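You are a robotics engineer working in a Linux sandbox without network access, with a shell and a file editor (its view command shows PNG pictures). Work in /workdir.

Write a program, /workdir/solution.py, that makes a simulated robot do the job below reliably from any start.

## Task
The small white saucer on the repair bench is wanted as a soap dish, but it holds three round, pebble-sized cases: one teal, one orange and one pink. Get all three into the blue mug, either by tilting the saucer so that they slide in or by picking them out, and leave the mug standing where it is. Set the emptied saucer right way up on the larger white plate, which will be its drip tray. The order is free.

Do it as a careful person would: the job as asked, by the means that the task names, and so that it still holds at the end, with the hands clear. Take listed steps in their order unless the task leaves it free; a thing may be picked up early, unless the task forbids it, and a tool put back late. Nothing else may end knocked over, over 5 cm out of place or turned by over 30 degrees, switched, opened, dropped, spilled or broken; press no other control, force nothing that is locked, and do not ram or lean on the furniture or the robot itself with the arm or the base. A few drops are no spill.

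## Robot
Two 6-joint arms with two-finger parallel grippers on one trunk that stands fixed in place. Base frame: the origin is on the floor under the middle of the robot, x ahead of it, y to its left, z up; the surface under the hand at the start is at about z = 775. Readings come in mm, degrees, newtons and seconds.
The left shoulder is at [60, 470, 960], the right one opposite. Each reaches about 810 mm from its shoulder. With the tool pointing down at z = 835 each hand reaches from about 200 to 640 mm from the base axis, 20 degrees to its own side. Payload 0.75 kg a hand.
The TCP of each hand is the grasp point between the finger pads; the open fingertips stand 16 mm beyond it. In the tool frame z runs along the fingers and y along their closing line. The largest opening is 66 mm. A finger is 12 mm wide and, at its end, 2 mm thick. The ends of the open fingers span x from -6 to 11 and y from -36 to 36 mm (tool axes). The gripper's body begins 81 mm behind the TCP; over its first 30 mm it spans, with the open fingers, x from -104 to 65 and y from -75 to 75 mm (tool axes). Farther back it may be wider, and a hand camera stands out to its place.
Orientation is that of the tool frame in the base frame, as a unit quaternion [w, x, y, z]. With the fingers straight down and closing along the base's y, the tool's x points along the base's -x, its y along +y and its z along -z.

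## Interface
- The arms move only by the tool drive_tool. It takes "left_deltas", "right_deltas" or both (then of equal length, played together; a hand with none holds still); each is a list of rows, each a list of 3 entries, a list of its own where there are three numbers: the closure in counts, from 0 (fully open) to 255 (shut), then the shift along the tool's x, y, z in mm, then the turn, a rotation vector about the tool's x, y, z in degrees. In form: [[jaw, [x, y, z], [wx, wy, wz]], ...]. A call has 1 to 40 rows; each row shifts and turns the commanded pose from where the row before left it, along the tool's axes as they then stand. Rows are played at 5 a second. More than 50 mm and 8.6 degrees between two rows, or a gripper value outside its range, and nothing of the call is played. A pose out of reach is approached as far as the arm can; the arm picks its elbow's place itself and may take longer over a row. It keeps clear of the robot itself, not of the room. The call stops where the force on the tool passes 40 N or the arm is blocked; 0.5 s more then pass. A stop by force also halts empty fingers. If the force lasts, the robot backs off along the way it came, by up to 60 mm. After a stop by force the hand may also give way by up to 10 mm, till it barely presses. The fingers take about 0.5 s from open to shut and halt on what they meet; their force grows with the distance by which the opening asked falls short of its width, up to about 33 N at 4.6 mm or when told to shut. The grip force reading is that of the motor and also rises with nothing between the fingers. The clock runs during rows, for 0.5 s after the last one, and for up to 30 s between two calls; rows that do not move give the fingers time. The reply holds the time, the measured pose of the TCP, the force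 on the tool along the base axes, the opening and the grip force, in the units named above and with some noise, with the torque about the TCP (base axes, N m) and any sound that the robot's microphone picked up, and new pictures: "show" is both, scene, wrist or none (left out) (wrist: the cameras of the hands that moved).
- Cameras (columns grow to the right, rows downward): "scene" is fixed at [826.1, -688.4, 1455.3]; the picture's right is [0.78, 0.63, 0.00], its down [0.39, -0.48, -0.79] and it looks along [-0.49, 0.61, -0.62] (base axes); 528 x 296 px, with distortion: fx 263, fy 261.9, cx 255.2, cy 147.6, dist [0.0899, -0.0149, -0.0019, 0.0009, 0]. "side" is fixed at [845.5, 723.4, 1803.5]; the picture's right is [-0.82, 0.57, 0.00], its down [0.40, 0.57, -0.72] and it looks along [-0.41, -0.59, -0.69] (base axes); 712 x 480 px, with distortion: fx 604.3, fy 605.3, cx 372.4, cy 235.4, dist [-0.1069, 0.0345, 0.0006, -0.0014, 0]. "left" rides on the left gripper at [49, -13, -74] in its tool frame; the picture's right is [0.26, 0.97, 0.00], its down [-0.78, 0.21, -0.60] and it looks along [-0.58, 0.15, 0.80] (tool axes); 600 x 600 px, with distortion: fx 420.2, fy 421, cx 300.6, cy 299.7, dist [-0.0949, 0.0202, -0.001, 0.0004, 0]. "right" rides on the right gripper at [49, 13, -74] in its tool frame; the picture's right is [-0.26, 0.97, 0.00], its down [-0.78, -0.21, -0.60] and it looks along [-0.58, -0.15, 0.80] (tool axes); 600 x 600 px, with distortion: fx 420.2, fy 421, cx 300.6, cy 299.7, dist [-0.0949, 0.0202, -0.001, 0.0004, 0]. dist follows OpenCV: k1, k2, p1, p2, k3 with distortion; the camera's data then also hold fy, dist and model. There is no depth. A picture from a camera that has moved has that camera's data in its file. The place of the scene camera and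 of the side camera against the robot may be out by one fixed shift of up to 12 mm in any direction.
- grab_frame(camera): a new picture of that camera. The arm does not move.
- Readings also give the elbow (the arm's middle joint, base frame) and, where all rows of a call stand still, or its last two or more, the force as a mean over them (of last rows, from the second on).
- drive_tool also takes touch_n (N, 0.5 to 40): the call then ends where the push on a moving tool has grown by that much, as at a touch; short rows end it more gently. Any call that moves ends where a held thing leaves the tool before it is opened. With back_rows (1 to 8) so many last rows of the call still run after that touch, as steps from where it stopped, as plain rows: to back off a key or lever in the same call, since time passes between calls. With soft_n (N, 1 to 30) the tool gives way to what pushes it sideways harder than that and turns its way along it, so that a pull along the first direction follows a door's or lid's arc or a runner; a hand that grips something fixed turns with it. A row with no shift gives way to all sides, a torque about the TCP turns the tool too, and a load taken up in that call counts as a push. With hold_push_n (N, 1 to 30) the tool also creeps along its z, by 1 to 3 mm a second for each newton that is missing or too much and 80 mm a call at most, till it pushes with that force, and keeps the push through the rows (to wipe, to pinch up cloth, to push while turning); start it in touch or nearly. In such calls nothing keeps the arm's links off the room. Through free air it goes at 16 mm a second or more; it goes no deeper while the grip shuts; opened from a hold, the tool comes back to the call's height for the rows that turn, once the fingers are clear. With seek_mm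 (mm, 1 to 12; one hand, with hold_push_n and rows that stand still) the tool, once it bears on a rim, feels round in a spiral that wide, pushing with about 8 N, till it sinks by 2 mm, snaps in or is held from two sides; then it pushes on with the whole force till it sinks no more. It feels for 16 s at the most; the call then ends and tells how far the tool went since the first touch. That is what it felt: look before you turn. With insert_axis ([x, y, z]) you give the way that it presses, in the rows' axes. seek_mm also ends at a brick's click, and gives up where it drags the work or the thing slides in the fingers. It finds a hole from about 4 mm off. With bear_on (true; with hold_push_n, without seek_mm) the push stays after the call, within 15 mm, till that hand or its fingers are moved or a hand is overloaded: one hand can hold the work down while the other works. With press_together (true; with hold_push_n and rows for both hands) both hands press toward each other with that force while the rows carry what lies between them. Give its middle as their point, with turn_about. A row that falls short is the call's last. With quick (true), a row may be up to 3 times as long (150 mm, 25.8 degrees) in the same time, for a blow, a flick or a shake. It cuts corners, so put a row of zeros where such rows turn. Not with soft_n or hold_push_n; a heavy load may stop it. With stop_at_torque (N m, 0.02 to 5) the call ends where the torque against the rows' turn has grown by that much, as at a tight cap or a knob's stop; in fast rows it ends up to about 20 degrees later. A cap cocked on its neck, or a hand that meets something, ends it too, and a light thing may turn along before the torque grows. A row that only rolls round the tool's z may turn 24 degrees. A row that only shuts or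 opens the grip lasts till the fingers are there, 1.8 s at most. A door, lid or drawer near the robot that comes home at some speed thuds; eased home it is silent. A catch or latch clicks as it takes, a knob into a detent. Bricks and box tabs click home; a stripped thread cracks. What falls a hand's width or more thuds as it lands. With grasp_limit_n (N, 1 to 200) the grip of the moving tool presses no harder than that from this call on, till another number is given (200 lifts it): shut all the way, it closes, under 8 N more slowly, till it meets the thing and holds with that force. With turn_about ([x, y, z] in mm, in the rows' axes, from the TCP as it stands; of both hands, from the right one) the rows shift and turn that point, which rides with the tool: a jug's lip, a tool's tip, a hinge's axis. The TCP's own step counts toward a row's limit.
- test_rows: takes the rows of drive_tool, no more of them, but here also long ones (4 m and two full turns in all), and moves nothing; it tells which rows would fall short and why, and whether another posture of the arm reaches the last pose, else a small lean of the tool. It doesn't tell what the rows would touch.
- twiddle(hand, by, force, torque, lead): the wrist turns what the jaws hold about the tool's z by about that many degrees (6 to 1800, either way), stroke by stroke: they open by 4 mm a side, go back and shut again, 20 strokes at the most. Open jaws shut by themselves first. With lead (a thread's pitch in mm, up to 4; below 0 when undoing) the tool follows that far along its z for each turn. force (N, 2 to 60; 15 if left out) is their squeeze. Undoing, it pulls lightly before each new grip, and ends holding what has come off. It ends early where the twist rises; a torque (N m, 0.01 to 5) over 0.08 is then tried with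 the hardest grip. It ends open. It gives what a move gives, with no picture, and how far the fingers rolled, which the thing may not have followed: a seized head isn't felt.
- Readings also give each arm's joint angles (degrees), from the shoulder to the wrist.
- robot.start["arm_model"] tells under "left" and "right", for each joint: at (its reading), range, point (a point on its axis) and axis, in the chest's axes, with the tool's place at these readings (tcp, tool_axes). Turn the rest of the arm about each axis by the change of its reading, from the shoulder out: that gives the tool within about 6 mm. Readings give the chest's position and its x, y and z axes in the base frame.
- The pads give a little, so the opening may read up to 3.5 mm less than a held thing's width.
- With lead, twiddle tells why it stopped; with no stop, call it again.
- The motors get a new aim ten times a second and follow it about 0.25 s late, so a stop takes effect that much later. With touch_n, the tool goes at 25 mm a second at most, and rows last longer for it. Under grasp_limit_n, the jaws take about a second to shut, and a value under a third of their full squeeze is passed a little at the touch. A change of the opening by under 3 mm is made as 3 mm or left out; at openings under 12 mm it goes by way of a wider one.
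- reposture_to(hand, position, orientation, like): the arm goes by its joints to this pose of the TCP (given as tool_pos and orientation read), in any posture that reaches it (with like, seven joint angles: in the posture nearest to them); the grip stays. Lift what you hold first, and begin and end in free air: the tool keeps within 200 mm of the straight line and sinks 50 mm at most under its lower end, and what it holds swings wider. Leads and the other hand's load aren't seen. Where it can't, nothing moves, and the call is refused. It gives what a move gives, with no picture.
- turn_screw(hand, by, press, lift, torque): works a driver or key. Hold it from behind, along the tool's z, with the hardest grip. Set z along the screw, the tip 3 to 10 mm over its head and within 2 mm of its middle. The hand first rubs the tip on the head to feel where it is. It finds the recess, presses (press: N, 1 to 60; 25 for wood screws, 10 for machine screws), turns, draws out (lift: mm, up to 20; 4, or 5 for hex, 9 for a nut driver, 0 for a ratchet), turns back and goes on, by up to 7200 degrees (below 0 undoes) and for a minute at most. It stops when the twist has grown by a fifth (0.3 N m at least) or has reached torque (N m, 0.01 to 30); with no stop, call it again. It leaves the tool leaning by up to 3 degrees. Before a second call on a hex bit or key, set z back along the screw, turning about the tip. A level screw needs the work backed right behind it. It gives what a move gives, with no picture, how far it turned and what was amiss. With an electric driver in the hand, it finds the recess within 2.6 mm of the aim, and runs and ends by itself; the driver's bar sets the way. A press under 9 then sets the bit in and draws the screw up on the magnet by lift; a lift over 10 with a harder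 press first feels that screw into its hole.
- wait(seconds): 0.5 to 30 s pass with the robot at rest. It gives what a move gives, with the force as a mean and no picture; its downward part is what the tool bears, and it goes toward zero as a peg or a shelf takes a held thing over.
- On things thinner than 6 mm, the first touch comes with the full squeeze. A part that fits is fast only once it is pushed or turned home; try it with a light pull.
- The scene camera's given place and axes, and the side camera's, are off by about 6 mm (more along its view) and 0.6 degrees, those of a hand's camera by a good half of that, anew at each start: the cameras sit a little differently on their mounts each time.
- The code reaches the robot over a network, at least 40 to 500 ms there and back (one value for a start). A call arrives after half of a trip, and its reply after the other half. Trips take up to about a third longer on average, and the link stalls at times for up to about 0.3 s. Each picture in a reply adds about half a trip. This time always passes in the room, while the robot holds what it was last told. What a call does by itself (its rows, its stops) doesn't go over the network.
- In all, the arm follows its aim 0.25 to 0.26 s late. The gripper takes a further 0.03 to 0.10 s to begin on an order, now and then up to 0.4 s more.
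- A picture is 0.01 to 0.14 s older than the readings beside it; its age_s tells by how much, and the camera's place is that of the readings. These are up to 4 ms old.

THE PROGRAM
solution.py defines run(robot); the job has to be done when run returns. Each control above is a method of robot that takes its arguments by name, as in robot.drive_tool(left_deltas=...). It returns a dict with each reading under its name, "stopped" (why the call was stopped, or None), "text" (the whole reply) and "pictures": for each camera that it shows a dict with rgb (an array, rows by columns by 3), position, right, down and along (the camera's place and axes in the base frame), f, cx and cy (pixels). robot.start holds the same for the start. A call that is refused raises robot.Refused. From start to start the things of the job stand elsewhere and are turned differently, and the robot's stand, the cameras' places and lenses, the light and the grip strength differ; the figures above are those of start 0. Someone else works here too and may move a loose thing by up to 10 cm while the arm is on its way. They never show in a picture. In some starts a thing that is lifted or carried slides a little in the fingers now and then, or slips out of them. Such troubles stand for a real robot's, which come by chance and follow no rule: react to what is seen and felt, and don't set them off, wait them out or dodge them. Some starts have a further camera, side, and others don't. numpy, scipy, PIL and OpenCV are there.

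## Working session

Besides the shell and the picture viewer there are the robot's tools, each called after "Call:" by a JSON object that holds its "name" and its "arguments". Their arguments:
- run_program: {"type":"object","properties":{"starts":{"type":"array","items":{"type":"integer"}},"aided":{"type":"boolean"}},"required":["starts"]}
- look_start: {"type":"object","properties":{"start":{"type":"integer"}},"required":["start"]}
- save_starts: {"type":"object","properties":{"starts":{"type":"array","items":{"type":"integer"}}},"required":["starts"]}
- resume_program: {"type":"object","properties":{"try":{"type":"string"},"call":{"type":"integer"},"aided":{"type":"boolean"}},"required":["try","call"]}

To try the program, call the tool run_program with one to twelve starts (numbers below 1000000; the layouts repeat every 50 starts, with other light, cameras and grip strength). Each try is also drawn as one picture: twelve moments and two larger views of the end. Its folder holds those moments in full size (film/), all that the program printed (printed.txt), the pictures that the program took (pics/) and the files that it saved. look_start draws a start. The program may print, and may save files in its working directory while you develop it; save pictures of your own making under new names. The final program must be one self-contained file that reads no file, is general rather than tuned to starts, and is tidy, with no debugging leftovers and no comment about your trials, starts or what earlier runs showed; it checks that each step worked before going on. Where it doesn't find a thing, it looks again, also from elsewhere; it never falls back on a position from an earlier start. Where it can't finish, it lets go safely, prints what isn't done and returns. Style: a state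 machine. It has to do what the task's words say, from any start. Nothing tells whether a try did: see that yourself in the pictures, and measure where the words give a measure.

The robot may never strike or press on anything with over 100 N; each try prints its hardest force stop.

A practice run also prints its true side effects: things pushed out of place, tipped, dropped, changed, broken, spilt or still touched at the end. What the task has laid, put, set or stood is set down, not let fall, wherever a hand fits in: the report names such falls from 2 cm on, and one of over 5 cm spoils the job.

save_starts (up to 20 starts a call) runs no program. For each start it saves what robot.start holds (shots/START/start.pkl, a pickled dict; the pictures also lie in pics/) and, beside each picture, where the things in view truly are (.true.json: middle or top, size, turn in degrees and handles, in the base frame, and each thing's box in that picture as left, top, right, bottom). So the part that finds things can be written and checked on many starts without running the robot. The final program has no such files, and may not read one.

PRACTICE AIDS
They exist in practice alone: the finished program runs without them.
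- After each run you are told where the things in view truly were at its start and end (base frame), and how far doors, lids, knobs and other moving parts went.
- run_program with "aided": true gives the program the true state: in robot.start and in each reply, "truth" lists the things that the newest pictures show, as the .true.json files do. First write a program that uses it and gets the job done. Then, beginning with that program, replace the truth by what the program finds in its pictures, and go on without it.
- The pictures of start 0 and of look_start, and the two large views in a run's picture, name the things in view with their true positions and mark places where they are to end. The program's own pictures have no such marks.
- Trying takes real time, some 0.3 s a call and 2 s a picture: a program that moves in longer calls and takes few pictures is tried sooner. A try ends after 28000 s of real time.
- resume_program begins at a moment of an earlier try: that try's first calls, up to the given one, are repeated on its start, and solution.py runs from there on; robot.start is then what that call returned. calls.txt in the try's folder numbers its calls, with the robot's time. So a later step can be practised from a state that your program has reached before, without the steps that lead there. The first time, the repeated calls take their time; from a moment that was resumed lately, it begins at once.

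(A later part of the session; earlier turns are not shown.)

```bash
cd /workdir && cat src/c_scene.py
```

```text
# ---------------------------------------------------------------- the scene

RIMS = {"plate": PLATE, "saucer": SAUCER, "mug": MUG}
RIM_HEIGHTS = {"plate": (20.0,), "saucer": (65.0, 23.0), "mug": (95.0,)}    # the saucer on its tape roll, or off it
HOLLOWS = {"saucer": (14.0, 38.0), "plate": (13.0, 65.0)}    # depth under the rim, radius of the floor
SAUCER_UNDERSIDE = ((36.0, -20.0), (74.0, -3.0))
HANDLE_RADIUS, HANDLE_Z = 78.0, BENCH_Z + 87.0


def middle(case):
    return case.top - 10.0 * case.axis


def gap(points, centre, radius, top):
    """Distance of points from an upright cylinder; negative inside it."""
    beside = np.hypot(points[..., 0] - centre[0], points[..., 1] - centre[1]) - radius
    above = points[..., 2] - top
    return np.where((beside > 0) & (above > 0), np.hypot(beside, above), np.maximum(beside, above))


class Scene:
    """Where the things of the job were last seen."""

    def __init__(self):
        self.rims, self.cases, self.in_mug = {}, {}, set()

    def inside(self, name, points):
        """The height of a dish's inner face under points."""
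        depth, floor = HOLLOWS[name]
        rim, radius = self.rims[name], RIMS[name].radius
        offset = np.asarray(points)[..., :2] - rim.top[:2]
        sunk = np.clip((radius - np.linalg.norm(offset, axis=-1)) / (radius - floor), 0, 1)
        return rim.top[2] - depth * sunk - offset @ rim.axis[:2] / rim.axis[2]

    def in_saucer(self, case):
        return apart(case.top, self.rims["saucer"].top) < SAUCER.radius and case.top[2] > self.rims["saucer"].top[2] - 15

    def seat(self):
        """Where the saucer's rim is to be."""
        return Fit(self.rims["plate"].top + 9.0 * UP, UP)

    def clearance(self, points, but=None):
        """Distance of points from the bench and from all things on it but one case."""
        gaps = [points[..., 2] - BENCH_Z]
        for name, rim in self.rims.items():
            if name != but:
                top = self.inside(name, points) if name in HOLLOWS else rim.top[2]
                gaps.append(gap(points, rim.top, RIMS[name].radius, top))
        for name, case in self.cases.items():
            if name != but:
                gaps.append(gap(points, middle(case), 18.0, middle(case)[2] + 18.0 - 8.0 * abs(case.axis[2])))
        return np.min(gaps, axis=0)

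    def room(self, pose, opening, but=None):
        """The gripper's least clearance, as a share of the margin it needs. The mug's handle may point any way."""
        local = gripper_points(opening)
        points, margins = pose.place(local), 5.0 + 0.13 * (TIPS[2] - local[:, 2])
        handle = np.maximum(gap(points, self.rims["mug"].top, HANDLE_RADIUS, HANDLE_Z) / margins, 0.15)
        return float(min(np.min(self.clearance(points, but) / margins), handle.min(), 1.0))

    def find_rim(self, view, name, near=None, rise=8.0, least=0.62):
        """The best fit of a dish's or the mug's rim, anywhere or about where it was, or None."""
        shape, heights = RIMS[name], BENCH_Z + np.array(RIM_HEIGHTS[name])

        def guesses():
            if near:
                yield near.top, near.axis
                yield slid(view, shape, near)
            for z in heights:
                yield from ((top, UP) for top in ring_candidates(view, shape, z, near and near.top, 150.0))

        def is_another(fit):
            """A rim looks just like a larger one farther away."""
            return any(np.linalg.norm(view.position + (fit.top - view.position) * RIMS[other].radius / shape.radius
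                                      - rim.top) < 40 for other, rim in self.rims.items() if other != name)

        fits = []
        for top, axis in guesses():
            fit = fit_shape(view, shape, top, axis, 10.0, rise)
            if fit.matched > least and fit.seen > 0.25 and np.abs(fit.top[2] - heights).min() < 35 and not is_another(fit):
                fits.append(fit)
                if near and fit.matched > 0.88:
                    break
        return max(fits, key=lambda fit: fit.matched * fit.seen ** 0.3, default=None)

    def find_saucer_on_plate(self, view):
        """White on white, the saucer is best told by the ring in its middle."""
        plate = self.rims["plate"].top
        fits = [fit_shape(view, WELL, plate + [dx, dy, -7.0], UP, 12.0, 2.0, least=4.0)
                for dx, dy in itertools.product(range(-60, 61, 15), repeat=2) if np.hypot(dx, dy) < 65]
        well = max(fits, key=lambda fit: fit.matched * fit.seen)
        return replace(well, top=well.top + 13.0 * well.axis) if well.matched * well.seen > 0.6 else None

    def under_pixel(self, view, pixel, height):
        """Where the ray of a pixel is the given height over what lies beneath it."""
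        for name in HOLLOWS:
            if name in self.rims:
                point = self.rims[name].top
                for _ in range(3):
                    point = view.on_plane(pixel, self.inside(name, point) + height)
                if apart(point, self.rims[name].top) < RIMS[name].radius - 8:
                    return point
        return view.on_plane(pixel, BENCH_Z + height)

    def find_case(self, view, name):
        """The best fit of a case that lies flat or stands on edge outside the mug, or None."""
        shape = CASES[name]
        masks = {other: view.coloured(hues) for other, hues in CASE_HUES.items()}
        own = masks.pop(name) & (view.hidden == 0) & (view.cover(body_points(MUG, self.rims["mug"].top)) == 0)
        others = cv2.morphologyEx(np.any(list(masks.values()), axis=0).astype(np.uint8), cv2.MORPH_OPEN, np.ones((5, 5)))
        count, labels, stats, centres = cv2.connectedComponentsWithStats(
            cv2.morphologyEx(own.astype(np.uint8), cv2.MORPH_OPEN, np.ones((3, 3))))
        best, best_overlap = None, 0.6
        for index in 1 + np.argsort(-stats[1:, cv2.CC_STAT_AREA])[:6]:
            blob, guess = labels == index, self.under_pixel(view, centres[index], 10.0)
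            expected = view.cover(body_points(shape, guess + 10.0 * UP)).sum()
            if not (WORK_X[0] < guess[0] < WORK_X[1] and 0.3 * expected < blob.sum() < 1.7 * expected):
                continue
            on_edge = self.under_pixel(view, centres[index], 18.0)
            for centre, axis in [(guess, UP)] + [(on_edge, heading(azimuth)) for azimuth in range(0, 180, 30)]:
                fit = fit_shape(view, shape, centre + 10.0 * axis, axis, 7.0, 1.5, 6.0, skip=others, least=5.0)
                cover = (view.cover(body_points(shape, fit.top, fit.axis)) > others) & (view.hidden == 0)
                overlap = (cover & blob).sum() / (cover | blob).sum()
                if overlap > best_overlap and fit.matched > 0.5:
                    best, best_overlap = fit, overlap + 0.15 * (axis is UP)
                if best_overlap > 0.92:
                    return best
        return best

    def seen_in_mug(self, view, name):
        mug = self.rims["mug"].top
        opening = view.cover(mug + revolve(((33.0, 0.0),))) > view.hidden
        return (view.coloured(CASE_HUES[name], 0.3) & opening).sum() > 0.03 * max(opening.sum(), 1000)


# ---------------------------------------------------------------- planning

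@dataclass(frozen=True)
class Grasp:
    score: float
    arm: Arm = None
    name: str = None
    axes: np.ndarray = None
    opening: float = 0.0
    room: float = -np.inf


def grasp_point(case, axes):
    """Where the fingertips go: just under the case's middle, and past it the more the fingers lean."""
    lean = at_height(axes[:, 2], 0.0)
    return middle(case) + 8.0 * lean + (5.0 * np.linalg.norm(lean) - 2.5) * UP


def tool_directions(arm, point):
    azimuth = bearing(point - arm.shoulder)
    for tilt in (0, 10, 20, 25, 30, 35, 40, 45, 50):
        for aside, roll in itertools.product(range(-90, 90, 10), (0, 180)):
            yield pointing(azimuth + aside, tilt, roll), tilt / 200 + abs(aside + roll) / 4000


def plan_grasp(arm, scene, name):
    """The roomiest way for an arm to take a case across its round side or by its faces."""
    case, best = scene.cases[name], Grasp(-np.inf)
    for axes, cost in tool_directions(arm, case.top):
        askew = abs(axes[:, 1] @ case.axis)
        pose = Pose(grasp_point(case, axes) - axes @ TIPS, axes)
        if 1.0 - cost > best.score and not 0.25 < askew < 0.98 and arm.reaches(pose):
            opening = 48.0 if askew < 0.5 else 42.0
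            room = scene.room(pose, opening, but=name)
            if room - cost > best.score and arm.reaches(pose.backed(100.0)):
                best = Grasp(room - cost, arm, name, axes, opening, room)
    return best


def drop_point(mug, axes):
    """Where the fingertips go: just inside the mug's mouth, and past its middle the more the fingers lean."""
    return mug.top + 15.0 * at_height(axes[:, 2], 0.0) + 8.0 * axes[2, 2] * UP


def plan_drop(arm, scene):
    """The most upright tool axes with which an arm gets into the mug, or None."""
    mug = scene.rims["mug"]
    for tilt in (0, 10, 20, 30):
        axes = pointing(bearing(mug.top - arm.shoulder), tilt)
        pose = Pose(drop_point(mug, axes) - axes @ TIPS, axes)
        if arm.reaches(pose, pose.backed(90.0)):
            return axes
    return None


def plan_next_pick(arms, scene):
    """The first grasp of the order whose worst grasp is best; an arm that can't reach the mug has to pass on."""
    drops = [plan_drop(arm, scene) for arm in arms]
    costs = [0.65 if axes is None else 0.7 * np.hypot(*axes[:2, 2]) for axes in drops]

    @functools.cache
    def best(name, rest):
        later = copy.copy(scene)
        later.cases = {other: scene.cases[other] for other in (name, *rest)}
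        grasps = [plan_grasp(arm, later, name) for arm in arms]
        return max((replace(grasp, score=grasp.score - cost) for grasp, cost in zip(grasps, costs)),
                   key=lambda grasp: grasp.score)

    orders = [[best(name, frozenset(order[k + 1:])) for k, name in enumerate(order)]
              for order in itertools.permutations(scene.cases)]
    return max(orders, key=lambda grasps: sum(min(max(grasp.score, -2.0), 0.6) + 0.1 * max(grasp.score, 0.0)
                                              for grasp in grasps) - 9 * (grasps[0].arm is None))[0]


def plan_pinch(arm, scene, saucer, opening):
    """Tool axes for a hand that holds the saucer's edge where the saucer lies.

    The fingers close from above and below with the camera on the upper side, and point somewhat aside, which keeps
    the wrist bent. The flattest pitch with room under the gripper is taken.
    """
    side = np.sign(arm.mount.position[1])
    for pitch, aside in itertools.product(range(28, 60, 2), (25, 35, 15, 45, 55, 70)):
        level = pointing(bearing(saucer.top - arm.shoulder) + side * aside, 90.0 - pitch, side * 90.0)
        axes = turn(swing(UP, saucer.axis)) @ level
        pose = Pose(rim_point(saucer, axes) - axes @ TIPS, axes)
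        if arm.reaches(pose, pose.backed(100.0), pose.moved(90.0 * UP)):
            body = pose.place(gripper_points(opening)[gripper_points(opening)[:, 2] < -40])
            if scene.clearance(body, but="saucer").min() > 13.0:
                return axes
    raise Setback("there is no room for a hand at the saucer's edge")


def rim_point(saucer, axes):
    """Where the fingertips go: on the saucer's wall, a pad's length in from its near edge."""
    inward = unit(axes[:, 2] - (axes[:, 2] @ saucer.axis) * saucer.axis)
    return saucer.top - 58.0 * inward - 8.5 * saucer.axis


def plan_aside(arms, scene, arm, axes):
    """A free place on the bench that both arms reach, and the tool axes turned about the vertical to suit it."""
    turned = turn([0, 0, -arm.posture(arm.pose)[0]]) @ axes
    options = []
    for x, y in itertools.product(range(370, 461, 30), range(-120, 201, 20)):
        place = np.array([x, y, BENCH_Z], float)
        pose = Pose(place + 25.0 * UP, turn([0, 0, bearing(place - arm.shoulder)]) @ turned)
        free = min(apart(place, rim.top) - RIMS[name].radius - 35 * (name == "mug") for name, rim in scene.rims.items())
        free = min([free] + [apart(place, case.top) - 18.0 for case in scene.cases.values()])
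        far = max(apart(place, other.shoulder) for other in arms)
        if arm.reaches(pose.moved(60.0 * UP)):
            options.append((min(free / 70, scene.room(pose, 48.0)) - far / 600, place, pose.axes))
    if not options:
        raise Setback("there is no place to pass the case on")
    return max(options, key=lambda option: option[0])[1:]
```

```bash
cd /workdir && cat src/d_job.py; cat src/z_dev.py; cat build.sh; cat off.py
```

```text
# ---------------------------------------------------------------- the job

SEARCH_PLACES = [np.array([x, y, BENCH_Z]) for x in (400.0, 570.0) for y in (-330.0, -110.0, 110.0, 330.0)]
MOST_STEPS, MOST_SETBACKS = 100, 10


@dataclass
class Load:
    """What a hand holds and the pose where it took it; of the saucer also its rim in the tool frame."""
    arm: Arm
    name: str
    taken_at: Pose
    rim: Fit = None

    def placed(self, pose=None):
        hand = self.arm.true(pose)
        return Fit(hand.place(self.rim.top), hand.axes @ self.rim.axis)


class Job:
    """The state machine. Each state does one step, checks it, and returns the next state or raises a Setback."""

    def __init__(self, robot):
        self.robot, self.scene, self.arms = robot, Scene(), []
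        self.arms += [Arm(robot, side, self.arms) for side in ("left", "right")]
        self.fixed_cameras = [camera for camera in ("side", "scene") if camera in robot.start["pictures"]]
        self.grasp = self.load = None
        self.refuted = {name: [] for name in RIMS}
        self.plate_offsets = {}
        self.saucer_lifted = self.saucer_set = False

    def run(self):
        state, setbacks = self.survey, 0
        for step in itertools.count():
            if step == MOST_STEPS:
                state, setbacks = self.give_up, max(setbacks, MOST_SETBACKS)
            try:
                state = state()
            except (Setback, self.robot.Refused) as setback:
                print(f"Setback: {setback}")
                setbacks += 1
                if setbacks > MOST_SETBACKS + 2:
                    state = self.report
                else:
                    state = self.recover if setbacks <= MOST_SETBACKS else self.give_up
            if state is None:
                return

    # -- looking

    def by_distance(self, point):
        return sorted(self.arms, key=lambda arm: apart(arm.shoulder, point))

    def use(self, arm):
        for other in self.arms:
            if other is not arm:
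                other.park()
        return arm

    def fixed_view(self, camera):
        return View(self.robot.grab_frame(camera=camera)["pictures"][camera])

    def look_down(self, point, distance=220, arm=None):
        arm = self.use(self.load.arm if self.load else arm or self.by_distance(point)[0])
        if not self.load:
            arm.opening = WIDEST
        arm.travel(arm.viewpoint(point, distance))
        return arm, arm.look()

    def track(self, arm, view, name, least=0.62):
        """Find a rim about where it was in a hand's picture. Returns whether it is there."""
        rim = self.scene.find_rim(view, name, self.scene.rims[name], least=least)
        if rim:
            self.scene.rims[name] = arm.level(view, rim)
        return rim is not None

    def confirm(self, arm, view, name):
        """Find a rim that has to be in a hand's picture. Returns how far it is from where it was."""
        known = self.scene.rims[name].top
        if not self.track(arm, view, name):
            self.refuted[name].append(known)
            raise Setback(f"the {name} is not where it was")
        return apart(known, self.scene.rims[name].top)

    def track_all(self, arm, view):
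        for name, rim in list(self.scene.rims.items()):
            if view.shows(view.project(body_points(RIMS[name], rim.top))).mean() > 0.3:
                self.track(arm, view, name, least=0.8)

    def overviews(self, missing):
        """Pictures from the fixed cameras, again with the arms out of their way, then from the hands all over."""
        yield from ((None, self.fixed_view(camera)) for camera in self.fixed_cameras)
        self.use(self.load and self.load.arm)
        yield from ((None, self.fixed_view(camera)) for camera in self.fixed_cameras)
        last_seen = [self.scene.rims[name].top for name in missing if name in self.scene.rims]
        yield from self.sweep(last_seen + sorted(SEARCH_PLACES, key=lambda place: -place[1]))

    def sweep(self, places):
        for place in places:
            yield self.look_down(place, 340)

    def see_held_saucer(self):
        """Find how the saucer sits in the fingers. Returns whether it is seen there."""
        arm = self.load.arm
        view, hand, near = arm.look(), arm.true(), self.load.placed()
        for top, axis in ((near.top, near.axis), slid(view, SAUCER, near)):
            fit = fit_shape(view, SAUCER, top, axis, 10.0, 15.0, 10.0)
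            tips = (hand.place(TIPS) - fit.top) @ turn(swing(UP, fit.axis))
            if fit.matched > 0.82 and fit.seen > 0.2 and np.hypot(np.hypot(*tips[:2]) - 60.0, tips[2] + 8.0) < 17.0:
                self.load.rim = Fit(hand.local(fit.top), fit.axis @ hand.axes)
                return True
        return False

    def holds(self):
        if self.load.name == "saucer":
            return self.see_held_saucer() or self.load.arm.width > 0.8
        return 15.0 < self.load.arm.width < 42.0

    def witness_plate(self, witness):
        """The plate as the idle hand and the fixed cameras see it, for as long as they are asked."""
        for camera in (witness.side, *self.fixed_cameras):
            view = witness.look() if camera == witness.side else self.fixed_view(camera)
            offset = self.plate_offsets.get(camera, 0.0)
            if self.load:
                saucer = self.load.placed()
                view.hidden |= grown(view.cover(body_points(SAUCER, saucer.top - offset, saucer.axis)), 3)
            rim = self.scene.find_rim(view, "plate", Fit(self.scene.rims["plate"].top - offset, UP), 2.0)
            if rim:
                yield camera, (witness.level(view, rim) if camera == witness.side else rim).top

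    def plate_moved(self, witness):
        """Follow the plate, which the carried saucer hides from the hand that carries it."""
        plate = self.scene.rims["plate"].top
        for camera, top in self.witness_plate(witness):
            if camera in self.plate_offsets:
                top = at_height(top + self.plate_offsets[camera], plate[2])
                if apart(top, plate) > 12.0:
                    self.scene.rims["plate"] = Fit(top, UP)
                return apart(top, plate) > 12.0
        raise Setback("the plate is not seen")

    # -- states

    def survey(self):
        """Find the plate, the saucer and the mug roughly."""
        missing = [name for name in RIMS if not (name == "saucer" and self.saucer_set)]
        for arm, view in self.overviews(missing):
            for name in list(missing):
                rim = self.scene.find_rim(view, name, rise=8.0 if arm else 2.0, least=0.8 if name == "mug" else 0.68)
                if rim and (arm or sum(apart(rim.top, place) < 30 for place in self.refuted[name]) < 2):
                    self.scene.rims[name] = Fit((arm.level(view, rim) if arm else rim).top, UP)
                    missing.remove(name)
            if not missing:
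                return self.deposit if self.load else self.inspect
        raise Setback(f"not found: {', '.join(missing)}")

    def inspect(self):
        """Find the cases that are not yet in the mug: in the saucer, where they were, or wherever they fell."""
        scene = self.scene
        last_seen, scene.cases = scene.cases, {}

        def note(view):
            for name in set(CASES) - scene.in_mug - set(scene.cases):
                case = scene.find_case(view, name)
                if case:
                    scene.cases[name] = case
            return len(scene.cases) + len(scene.in_mug) == len(CASES)

        complete = False
        if not self.saucer_set:
            arm, view = self.look_down(scene.rims["saucer"].top, arm=self.by_distance(scene.rims["mug"].top)[0])
            self.confirm(arm, view, "saucer")
            complete = note(view)
        places = [middle(case) for name, case in last_seen.items() if name not in scene.cases] + [scene.rims["mug"].top]
        places += sorted(SEARCH_PLACES, key=lambda place: apart(place, places[-1]))
        while places and not complete:
            place = places.pop(0)
            arm, view = self.look_down(place, 220 if place[2] > BENCH_Z else 300)
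            self.track_all(arm, view)
            scene.in_mug |= {name for name in set(CASES) - set(scene.cases) if scene.seen_in_mug(view, name)}
            complete = note(view)
        self.grasp = plan_next_pick(self.arms, scene) if scene.cases else None
        if self.grasp and self.grasp.room > -0.5:
            return self.pick
        if not self.saucer_set and not any(scene.in_saucer(case) for case in scene.cases.values()):
            return self.take_saucer
        return self.withdraw

    def pick(self):
        """Take the planned case, looking at it again on the way in."""
        grasp, scene = self.grasp, self.scene
        arm, name = self.use(grasp.arm), grasp.name

        def goal():
            return arm.bringing(TIPS, grasp_point(scene.cases[name], grasp.axes), grasp.axes)

        arm.opening = grasp.opening
        arm.travel(goal().backed(100.0))
        for leeway, distance in ((45.0, 35.0), (15.0, 0.0)):
            view = arm.look()
            self.track_all(arm, view)
            case = scene.find_case(view, name)
            if not case or apart(middle(case), middle(scene.cases[name])) > leeway:
                raise Setback(f"the {name} case is not where it was")
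            scene.cases[name] = case
            if distance:
                arm.glide(goal().backed(distance))
        arm.arrive(goal().position)
        arm.grip(0.0)
        self.load = Load(arm, name, arm.pose)
        arm.travel(arm.aim.backed(20.0).moved(80.0 * UP), step=20.0)
        if not self.holds():
            raise Setback(f"the {name} case is not in the fingers")
        del scene.cases[name]
        return self.deposit

    def put_aside(self):
        """Set the case down where the arm that reaches the mug can take it."""
        arm, name = self.load.arm, self.load.name
        place, axes = plan_aside(self.arms, self.scene, arm, self.load.taken_at.axes)
        arm.travel(arm.bringing(TIPS, place + 32.0 * UP, axes), step=25.0)
        arm.lower_to_touch(36.0)
        self.let_go(48.0)
        arm.shift(60.0 * UP, 20.0)
        self.scene.cases[name] = Fit(place + 20.0 * UP, UP)
        return self.inspect

    def deposit(self):
        """Lower the case into the mug's mouth and let it go there."""
        arm, name, scene = self.load.arm, self.load.name, self.scene
        axes = plan_drop(arm, scene)
        if axes is None:
            return self.put_aside

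        def goal():
            return arm.bringing(TIPS, drop_point(scene.rims["mug"], axes), axes)

        def mug_moved():
            view = arm.look()
            view.hidden |= grown(view.coloured(CASE_HUES[name]), 4)
            return self.confirm(arm, view, "mug")

        arm.travel(goal().backed(90.0), step=25.0)
        if mug_moved() > 45.0:
            return self.deposit
        arm.glide(goal().backed(40.0))
        if mug_moved() > 15.0:
            raise Setback("the mug has moved")
        arm.arrive(goal().position)
        if mug_moved() > 12.0:
            raise Setback("the mug has moved")
        self.let_go(arm.width + 7.0)
        arm.shift(-90.0 * axes[:, 2], 25.0)
        arm.opening = WIDEST
        view = arm.look()
        if self.track(arm, view, "mug") and scene.seen_in_mug(view, name):
            scene.in_mug.add(name)
        return self.inspect

    def take_saucer(self):
        """Measure the plate in the posture of setting down, then pinch the saucer's edge and lift it."""
        scene = self.scene
        arm, witness = self.by_distance(scene.rims["plate"].top)
        self.use(arm).opening = 32.0

        def pinch(saucer, axes):
            return arm.bringing(TIPS, rim_point(saucer, axes), axes)

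        arm.travel(pinch(scene.seat(), plan_pinch(arm, scene, scene.seat(), 14.0)).backed(100.0))
        witness.opening = WIDEST
        witness.travel(witness.viewpoint(scene.rims["plate"].top, 480))
        if self.confirm(arm, arm.look(), "plate") > 50.0:
            return self.take_saucer
        self.plate_offsets = {}
        self.plate_offsets = {camera: scene.rims["plate"].top - top for camera, top in self.witness_plate(witness)}

        def saucer():
            return replace(scene.rims["saucer"], axis=UP)

        axes = wanted = plan_pinch(arm, scene, saucer(), arm.opening)
        arm.travel(pinch(saucer(), axes).backed(100.0))
        for leeway, distance in ((55.0, 42.0), (15.0, 0.0)):
            if self.confirm(arm, arm.look(), "saucer") > leeway:
                raise Setback("the saucer has moved")
            if distance:
                axes = arm.unskewed(wanted)
                arm.glide(pinch(saucer(), axes).backed(distance))
        arm.arrive(pinch(saucer(), axes).position)
        arm.grip(0.0)
        hand, rim = arm.true(), scene.rims["saucer"]
        self.load, self.saucer_lifted = Load(arm, "saucer", arm.pose, Fit(hand.local(rim.top), rim.axis @ hand.axes)), True
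        arm.shift(70.0 * UP, 12.0)
        if not self.holds():
            raise Setback("the saucer is not in the fingers")
        return self.set_saucer

    def set_saucer(self):
        """Lower the saucer onto the plate till its far side bears, then ease the near side down and draw back."""
        load, scene = self.load, self.scene
        arm, witness = load.arm, next(other for other in self.arms if other is not load.arm)
        axes = arm.unskewed(plan_pinch(arm, scene, scene.seat(), 14.0))

        def goal():
            underside = load.rim.top + revolve(SAUCER_UNDERSIDE) @ turn(swing(UP, load.rim.axis)).T
            pose = arm.bringing(load.rim.top - 10.0 * load.rim.axis, scene.rims["plate"].top, axes)
            points = arm.true(pose).place(underside)
            return pose.moved(-UP * np.min(points[:, 2] - scene.inside("plate", points)))

        arm.travel(goal().moved(50.0 * UP), step=15.0, height=arm.aim.position[2])
        if not self.holds():
            raise Setback("the saucer is not in the fingers")
        if self.plate_moved(witness):
            return self.set_saucer
        arm.glide(goal().moved(22.0 * UP), 10.0)
        self.see_held_saucer()
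        arm.arrive(goal().position, 4.0)
        if self.plate_moved(witness):
            raise Setback("the plate has moved")
        self.let_go(14.0)
        lower_tip = min(arm.true().place(TIPS + [0.0, side * 7.0, 0.0])[2] for side in (-1, 1))
        arm.shift(min(scene.rims["plate"].top[2] - 2.0 - lower_tip, 0.0) * UP, 4.0)
        back = -unit(at_height(axes[:, 2], 0.0))
        arm.shift(30.0 * back + 12.0 * UP, 5.0)
        arm.shift(20.0 * back + 50.0 * UP, 15.0)
        return self.check_saucer

    def check_saucer(self):
        """See from above that the saucer lies in the plate's middle."""
        scene = self.scene
        arm, view = self.look_down(scene.rims["plate"].top, 260)
        self.saucer_lifted = False
        self.confirm(arm, view, "plate")
        saucer = scene.find_saucer_on_plate(view)
        if not saucer:
            raise Setback("the saucer is not on the plate")
        if apart(saucer.top, scene.rims["plate"].top) > 30.0:
            scene.rims["saucer"] = saucer
            return self.take_saucer
        self.saucer_set = True
        del scene.rims["saucer"]
        return self.withdraw if len(scene.in_mug) == len(CASES) else self.inspect

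    def let_go(self, opening):
        self.load.arm.grip(opening)
        self.load = None

    def recover(self):
        """Back away from whatever went wrong, see what the hands hold, and go on from there."""
        if self.load and not self.holds():
            self.let_go(32.0)
        for arm in self.arms:
            if arm.pose.position[2] < TRAVEL_Z - 40.0:
                back = 0.0 if self.load and self.load.name == "saucer" else 35.0
                arm.drive(arm.line(-back * arm.pose.axes[:, 2], 8.0))
                arm.drive(arm.line(45.0 * UP, 12.0))
        if self.load and self.load.name == "saucer":
            return self.set_saucer
        return self.check_saucer if self.saucer_lifted else self.survey

    def give_up(self):
        """Put back what is held."""
        if self.load:
            arm, origin = self.load.arm, self.load.taken_at
            arm.travel(origin.moved(25.0 * UP), step=15.0)
            arm.lower_to_touch(35.0)
            self.let_go(arm.width + 14.0)
            arm.shift(-50.0 * origin.axes[:, 2])
        return self.withdraw

    def withdraw(self):
        self.use(None)
        return self.report

    def report(self):
        for name in CASES:
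            if name not in self.scene.in_mug:
                print(f"Not done: the {name} case was not seen in the mug.")
        if not self.saucer_set:
            print("Not done: the saucer was not seen on the plate.")


def run(robot):
    Job(robot).run()


# ================= development only =================
import pickle, time, traceback
np.set_printoptions(precision=1, suppress=True, linewidth=200)
USE_TRUTH = False
FIRST = 'inspect'
NO_SIDE = False
_LOG, _VIEWS = [], []
class _Spy:
    def __init__(s, r):
        s.r = r; s.start = dict(r.start); s.Refused = r.Refused; s.start['pictures'] = dict(s.start['pictures'])
        if 'scene' not in s.start['pictures']:
            for c in ('left', 'right', 'scene', 'side'):
                if c not in s.start['pictures']:
                    o = r.grab_frame(camera=c); s.start['pictures'].update(o['pictures']); s.start['truth'] = s.start.get('truth', []) + o.get('truth', [])
        if NO_SIDE: s.start['pictures'].pop('side', None)
        _LOG.append(('start', {}, s.start))
    def __getattr__(s, n):
        def f(**kw):
            out = getattr(s.r, n)(**kw); _LOG.append((n, kw, out))
            if n == 'drive_tool':
                h = 'left' if 'left_deltas' in kw else 'right'
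                print(f"   [{len(_LOG)-1}] t={out['time']:.1f} {h[0]} n={len(kw[h+'_deltas'])} p", np.array(out[h+'_tool_pos']), 'q', np.array(out[h+'_joint angles'])[[0,1,3,4,5,6]].round().astype(int),
                      'F', np.array(out[h+'_force']).round().astype(int), 'w', out[h+'_width'], out[h+'_finger_force'], out['stopped'] or '', 'PIC' if out['pictures'] else '')
                if out['stopped'] or 'reach' in out['text'] or 'sound' in out['text'] or 'heard' in out['text']: print('   TEXT', [l for l in out['text'].split('\n') if not l.startswith(('left_','right_','chest','time'))])
            return out
        return f
_init = View.__init__
def _vinit(self, picture):
    _init(self, picture); self.raw = picture['rgb']; self.marks = []; self.n = len(_LOG) - 1; _VIEWS.append(self)
View.__init__ = _vinit
def _marked(fn, shapes):
    def f(self, view, name, *a, **k):
        t = time.process_time(); fit = fn(self, view, name, *a, **k)
        if fit:
            view.marks.append(view.project(outline(view, body_points(shapes[name], fit.top, fit.axis), 60)[0]))
            print(f'      {name}', fit.top, 'tilt', swing(UP, fit.axis)[:2], f'm {fit.matched:.2f} s {fit.seen:.2f} sd', np.sqrt(np.diag(fit.covariance)), f'{time.process_time()-t:.1f}s')
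        else: print(f'      {name} NOT FOUND {time.process_time()-t:.1f}s')
        return fit
    return f
Scene.find_rim = _marked(Scene.find_rim, RIMS); Scene.find_case = _marked(Scene.find_case, CASES)
_fs = Scene.find_saucer_on_plate; _fs2 = _marked(lambda self, view, name: _fs(self, view), RIMS); Scene.find_saucer_on_plate = lambda self, view: _fs2(self, view, 'saucer')
def _state(name):
    fn = getattr(Job, name)
    def f(self):
        print('STATE', name, 'in mug', sorted(self.scene.in_mug)); return fn(self)
    setattr(Job, name, f)
for _n in 'survey inspect pick put_aside deposit take_saucer set_saucer check_saucer recover give_up withdraw report'.split(): _state(_n)
_sh = Job.see_held_saucer
def _sh2(self):
    ok = _sh(self); r = self.load.placed(); print('      held', ok, self.load.rim.top, self.load.rim.axis * 57.3, 'at', r.top, 'tilt', swing(UP, r.axis)[:2])
    _VIEWS[-1].marks.append(_VIEWS[-1].project(outline(_VIEWS[-1], body_points(SAUCER, r.top, r.axis), 60)[0])); return ok
Job.see_held_saucer = _sh2
_ar = Arm.arrive
def _ar2(self, position, *a):
    try: _ar(self, position, *a)
    finally: print('      left over', position - self.pose.position)
Arm.arrive = _ar2
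_level = Arm.level
def _lv(self, view, rim):
    out = _level(self, view, rim); print('      ->', out.top, 'skew', self.skew, 'mount', self.mount.position); return out
Arm.level = _lv
_plan = plan_next_pick
def plan_next_pick(arms, scene):
    t = time.process_time(); g = _plan(arms, scene)
    if g.arm: print('      PLAN', g.name, g.arm.side, round(g.score, 2), 'room', round(g.room, 2), 'posture', g.arm.posture(Pose(scene.cases[g.name].top, g.axes)), f'{time.process_time()-t:.1f}s')
    return g
def _truth_survey(self):
    for t in self.robot.start['truth']:
        c = np.array(t['centre'])
        if t['name'] == 'saucer': self.scene.rims['saucer'] = Fit(at_height(c, t['foot_top_z'][1]), UP)
        if t['name'] == 'side plate': self.scene.rims['plate'] = Fit(at_height(c, t['foot_top_z'][1]), UP)
        if t['name'] == 'mug': self.scene.rims['mug'] = Fit(at_height(c - 18.6 * heading(t['yaw']), t['foot_top_z'][1]), UP)
    return getattr(self, FIRST)
if USE_TRUTH: Job.survey = _truth_survey
_run = run
def run(robot):
    try: _run(_Spy(robot))
    except Exception: traceback.print_exc(file=__import__('sys').stdout)
    finally:
        if type(robot).__name__ != 'R': pickle.dump([(n, kw, dict(o, pictures={c: {k: v for k, v in q.items() if k != 'rgb'} for c, q in o.get('pictures', {}).items()})) for n, kw, o in _LOG], open('log.pkl', 'wb'))
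        tiles = []
        for v in _VIEWS[2:]:
            im = np.ascontiguousarray(v.raw.copy())
            cv2.drawContours(im, cv2.findContours(v.hidden, cv2.RETR_LIST, cv2.CHAIN_APPROX_SIMPLE)[0], -1, (255, 255, 0), 1)
            for m in v.marks:
                for q in m: cv2.circle(im, (int(round(q[0])), int(round(q[1]))), 2, (255, 0, 0), -1)
            cv2.putText(im, str(v.n), (5, 30), 0, 1, (0, 255, 0), 2)
            k = 600 / max(im.shape[:2]); im = cv2.resize(im, None, fx=k, fy=k); T = np.zeros((600, 600, 3), np.uint8); T[:im.shape[0], :im.shape[1]] = im[:600, :600]; tiles.append(T)
        pickle.dump([(v.n, cv2.imencode('.jpg', t, [1, 85])[1]) for v, t in zip(_VIEWS[2:], tiles)], open('tiles.pkl', 'wb'))
#!/bin/bash
# build.sh [final]
cd /workdir
if [ "$1" = final ]; then cat src/[a-y]_*.py > solution.py; else cat src/[a-z]_*.py > solution.py; fi
python3 -m py_compile solution.py && wc -l solution.py
import sys,time
from tl import *
from t_coarse import tops
exec(''.join(open(f'src/{f}').read() for f in ('a_vision.py','b_arm.py','c_scene.py')))
np.set_printoptions(precision=1,suppress=True,linewidth=200)
class R: pass
def arms(s=0):
    r=R(); r.start=start(s); A=[]; A+=[Arm(r,k,A) for k in('left','right')]; return A
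```

```bash
cd /workdir && cat tl.py t_coarse.py t_survey.py replay.py tiles.py; ls runs; ls shots
```

```text
import pickle, json, glob, numpy as np, os
def truth(s):
    out={}
    for f in glob.glob(f'shots/{s}/pics/*.true.json'):
        for t in json.load(open(f))['things']:
            key=(t['name'],tuple(t['centre']))
            out[key]=t
    return list(out.values())
def start(s): return pickle.load(open(f'shots/{s}/start.pkl','rb'))
import cv2
def mont(ims,cols,path,scale=1):
    ims=[cv2.resize(i,None,fx=scale,fy=scale,interpolation=cv2.INTER_AREA if scale<1 else cv2.INTER_CUBIC) if scale!=1 else i for i in ims]
    h=max(i.shape[0] for i in ims); w=max(i.shape[1] for i in ims)
    rows=(len(ims)+cols-1)//cols
    M=np.zeros((rows*h,cols*w,3),np.uint8)
    for k,i in enumerate(ims): M[k//cols*h:k//cols*h+i.shape[0],k%cols*w:k%cols*w+i.shape[1]]=i
    cv2.imwrite(path,M[:,:,::-1])
def label(im,t):
    im=np.ascontiguousarray(im.copy()); cv2.putText(im,str(t),(5,22),0,0.7,(255,255,0),2); return im
def rundir(n): return sorted(glob.glob(f'/workdir/runs/{int(n):03d}_*'))[0]
def load(n):
    d=rundir(n); L=pickle.load(open(d+'/log.pkl','rb'))
    files={c:sorted(glob.glob(f'{d}/pics/*_{c}.png')) for c in('left','right','scene','side')}
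    for k,kw,o in L:
        for c,p in o['pictures'].items(): p['rgb']=cv2.imread(files[c].pop(0))[:,:,::-1].copy()
    return L
import sys,time; sys.path.insert(0,'src')
from a_vision import *
from tl import *
np.set_printoptions(precision=1,suppress=True,linewidth=200)
def tops(T):
    o={}
    for t in T:
        c=np.array(t['centre'])
        if t['name']=='saucer': o['saucer']=at_height(c,t['foot_top_z'][1])
        if t['name']=='side plate': o['plate']=at_height(c,t['foot_top_z'][1])
        if t['name']=='mug': o['mug']=at_height(c-18.6*heading(t['yaw']),t['foot_top_z'][1])
    return o
if __name__=='__main__':
  for s in range(30):
    st=start(s); T=tops(truth(s))
    for c in sys.argv[1:]:
        v=View(st['pictures'][c]); line=f'{s:2d} {c:5s}'
        for n,sh in(('saucer',SAUCER),('plate',PLATE),('mug',MUG)):
            fs=[fit_shape(v,sh,g,slack=10) for g in ring_candidates(v,sh,T[n][2])]
            good=[f for f in fs if apart(f.top,T[n])<35]; bad=[f for f in fs if apart(f.top,T[n])>=35]
            line+=f' | {n[0]} '
            if good: f=max(good,key=lambda f:f.matched*f.seen); line+=f'{f.matched:.2f} {f.seen:.2f} {f.top-T[n]}'
            else: line+='MISS'
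            if bad: f=max(bad,key=lambda f:f.matched*f.seen); line+=f' (bad {f.matched*f.seen:.2f} dz{f.top[2]-T[n][2]:.0f})'
        print(line)
import sys,time
from tl import *
from t_coarse import tops
exec(''.join(open(f'src/{f}').read() for f in ('a_vision.py','b_arm.py','c_scene.py')))
np.set_printoptions(precision=0,suppress=True,linewidth=200)
for s in range(30):
    st=start(s); T=tops(truth(s))
    for c in sys.argv[1:]:
        v=View(st['pictures'][c]); line=f'{s:2d} {c:5s}'; sc=Scene()
        for n in RIMS:
            f=sc.find_rim(v,n,rise=2.0,least=0.5)
            if f: sc.rims[n]=f
            line+=f' | {n[0]} '+(f'{f.matched:.2f} {f.seen:.2f} {f.top-T[n]}'+(' <<<<<BAD' if apart(f.top,T[n])>30 else '') if f else 'NONE')
        print(line)
import sys,pickle,glob,runpy,os
from tl import load
L=load(sys.argv[1])
class R:
    replay=True
    class Refused(Exception): pass
    def __init__(s): s.start=L[0][2]; s.i=0
    def drive_tool(s,**kw):
        h='left_deltas' if 'left_deltas' in kw else 'right_deltas'
        if kw.get('show'):
            s.i+=1
            while not (L[s.i][0]=='drive_tool' and L[s.i][1].get('show')): s.i+=1
            return L[s.i][2]
        if s.i+1<len(L) and L[s.i+1][0]=='drive_tool' and not L[s.i+1][1].get('show'): s.i+=1
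        j=s.i
        while L[j][0]=='grab_frame': j-=1
        return dict(L[j][2],pictures={})
    def grab_frame(s,camera):
        s.i+=1
        while not (L[s.i][0]=='grab_frame' and L[s.i][1]['camera']==camera): s.i+=1
        return L[s.i][2]
os.chdir('/workdir/v'); runpy.run_path('/workdir/solution.py')['run'](R())
import sys,pickle,cv2,glob
from tl import mont
d=sys.argv[1]; d=d if '/' in d or d=='.' else sorted(glob.glob(f'runs/{int(d):03d}_*'))[0]
T=pickle.load(open(d+'/tiles.pkl','rb'))
lo,hi=(int(sys.argv[2]),int(sys.argv[3])) if len(sys.argv)>3 else (0,9999)
ims=[cv2.imdecode(j,1) for n,j in T if lo<=n<=hi]
cols=int(sys.argv[4]) if len(sys.argv)>4 else (3 if len(ims)<=6 else 4 if len(ims)<=12 else 6)
mont(ims,cols,'v/a.png',min(1,1500/(600*cols))); print([n for n,j in T])
003_start2
004_start0
005_start0
006_start10
007_start0
008_start0
009_start0
010_start0
011_start0
012_start0
013_start1
013_start2
013_start3
013_start4
014_start11
014_start15
014_start5
014_start8
0
1
10
11
12
13
14
15
16
17
18
19
2
20
21
22
23
24
25
26
27
28
29
3
4
5
6
7
8
9
```

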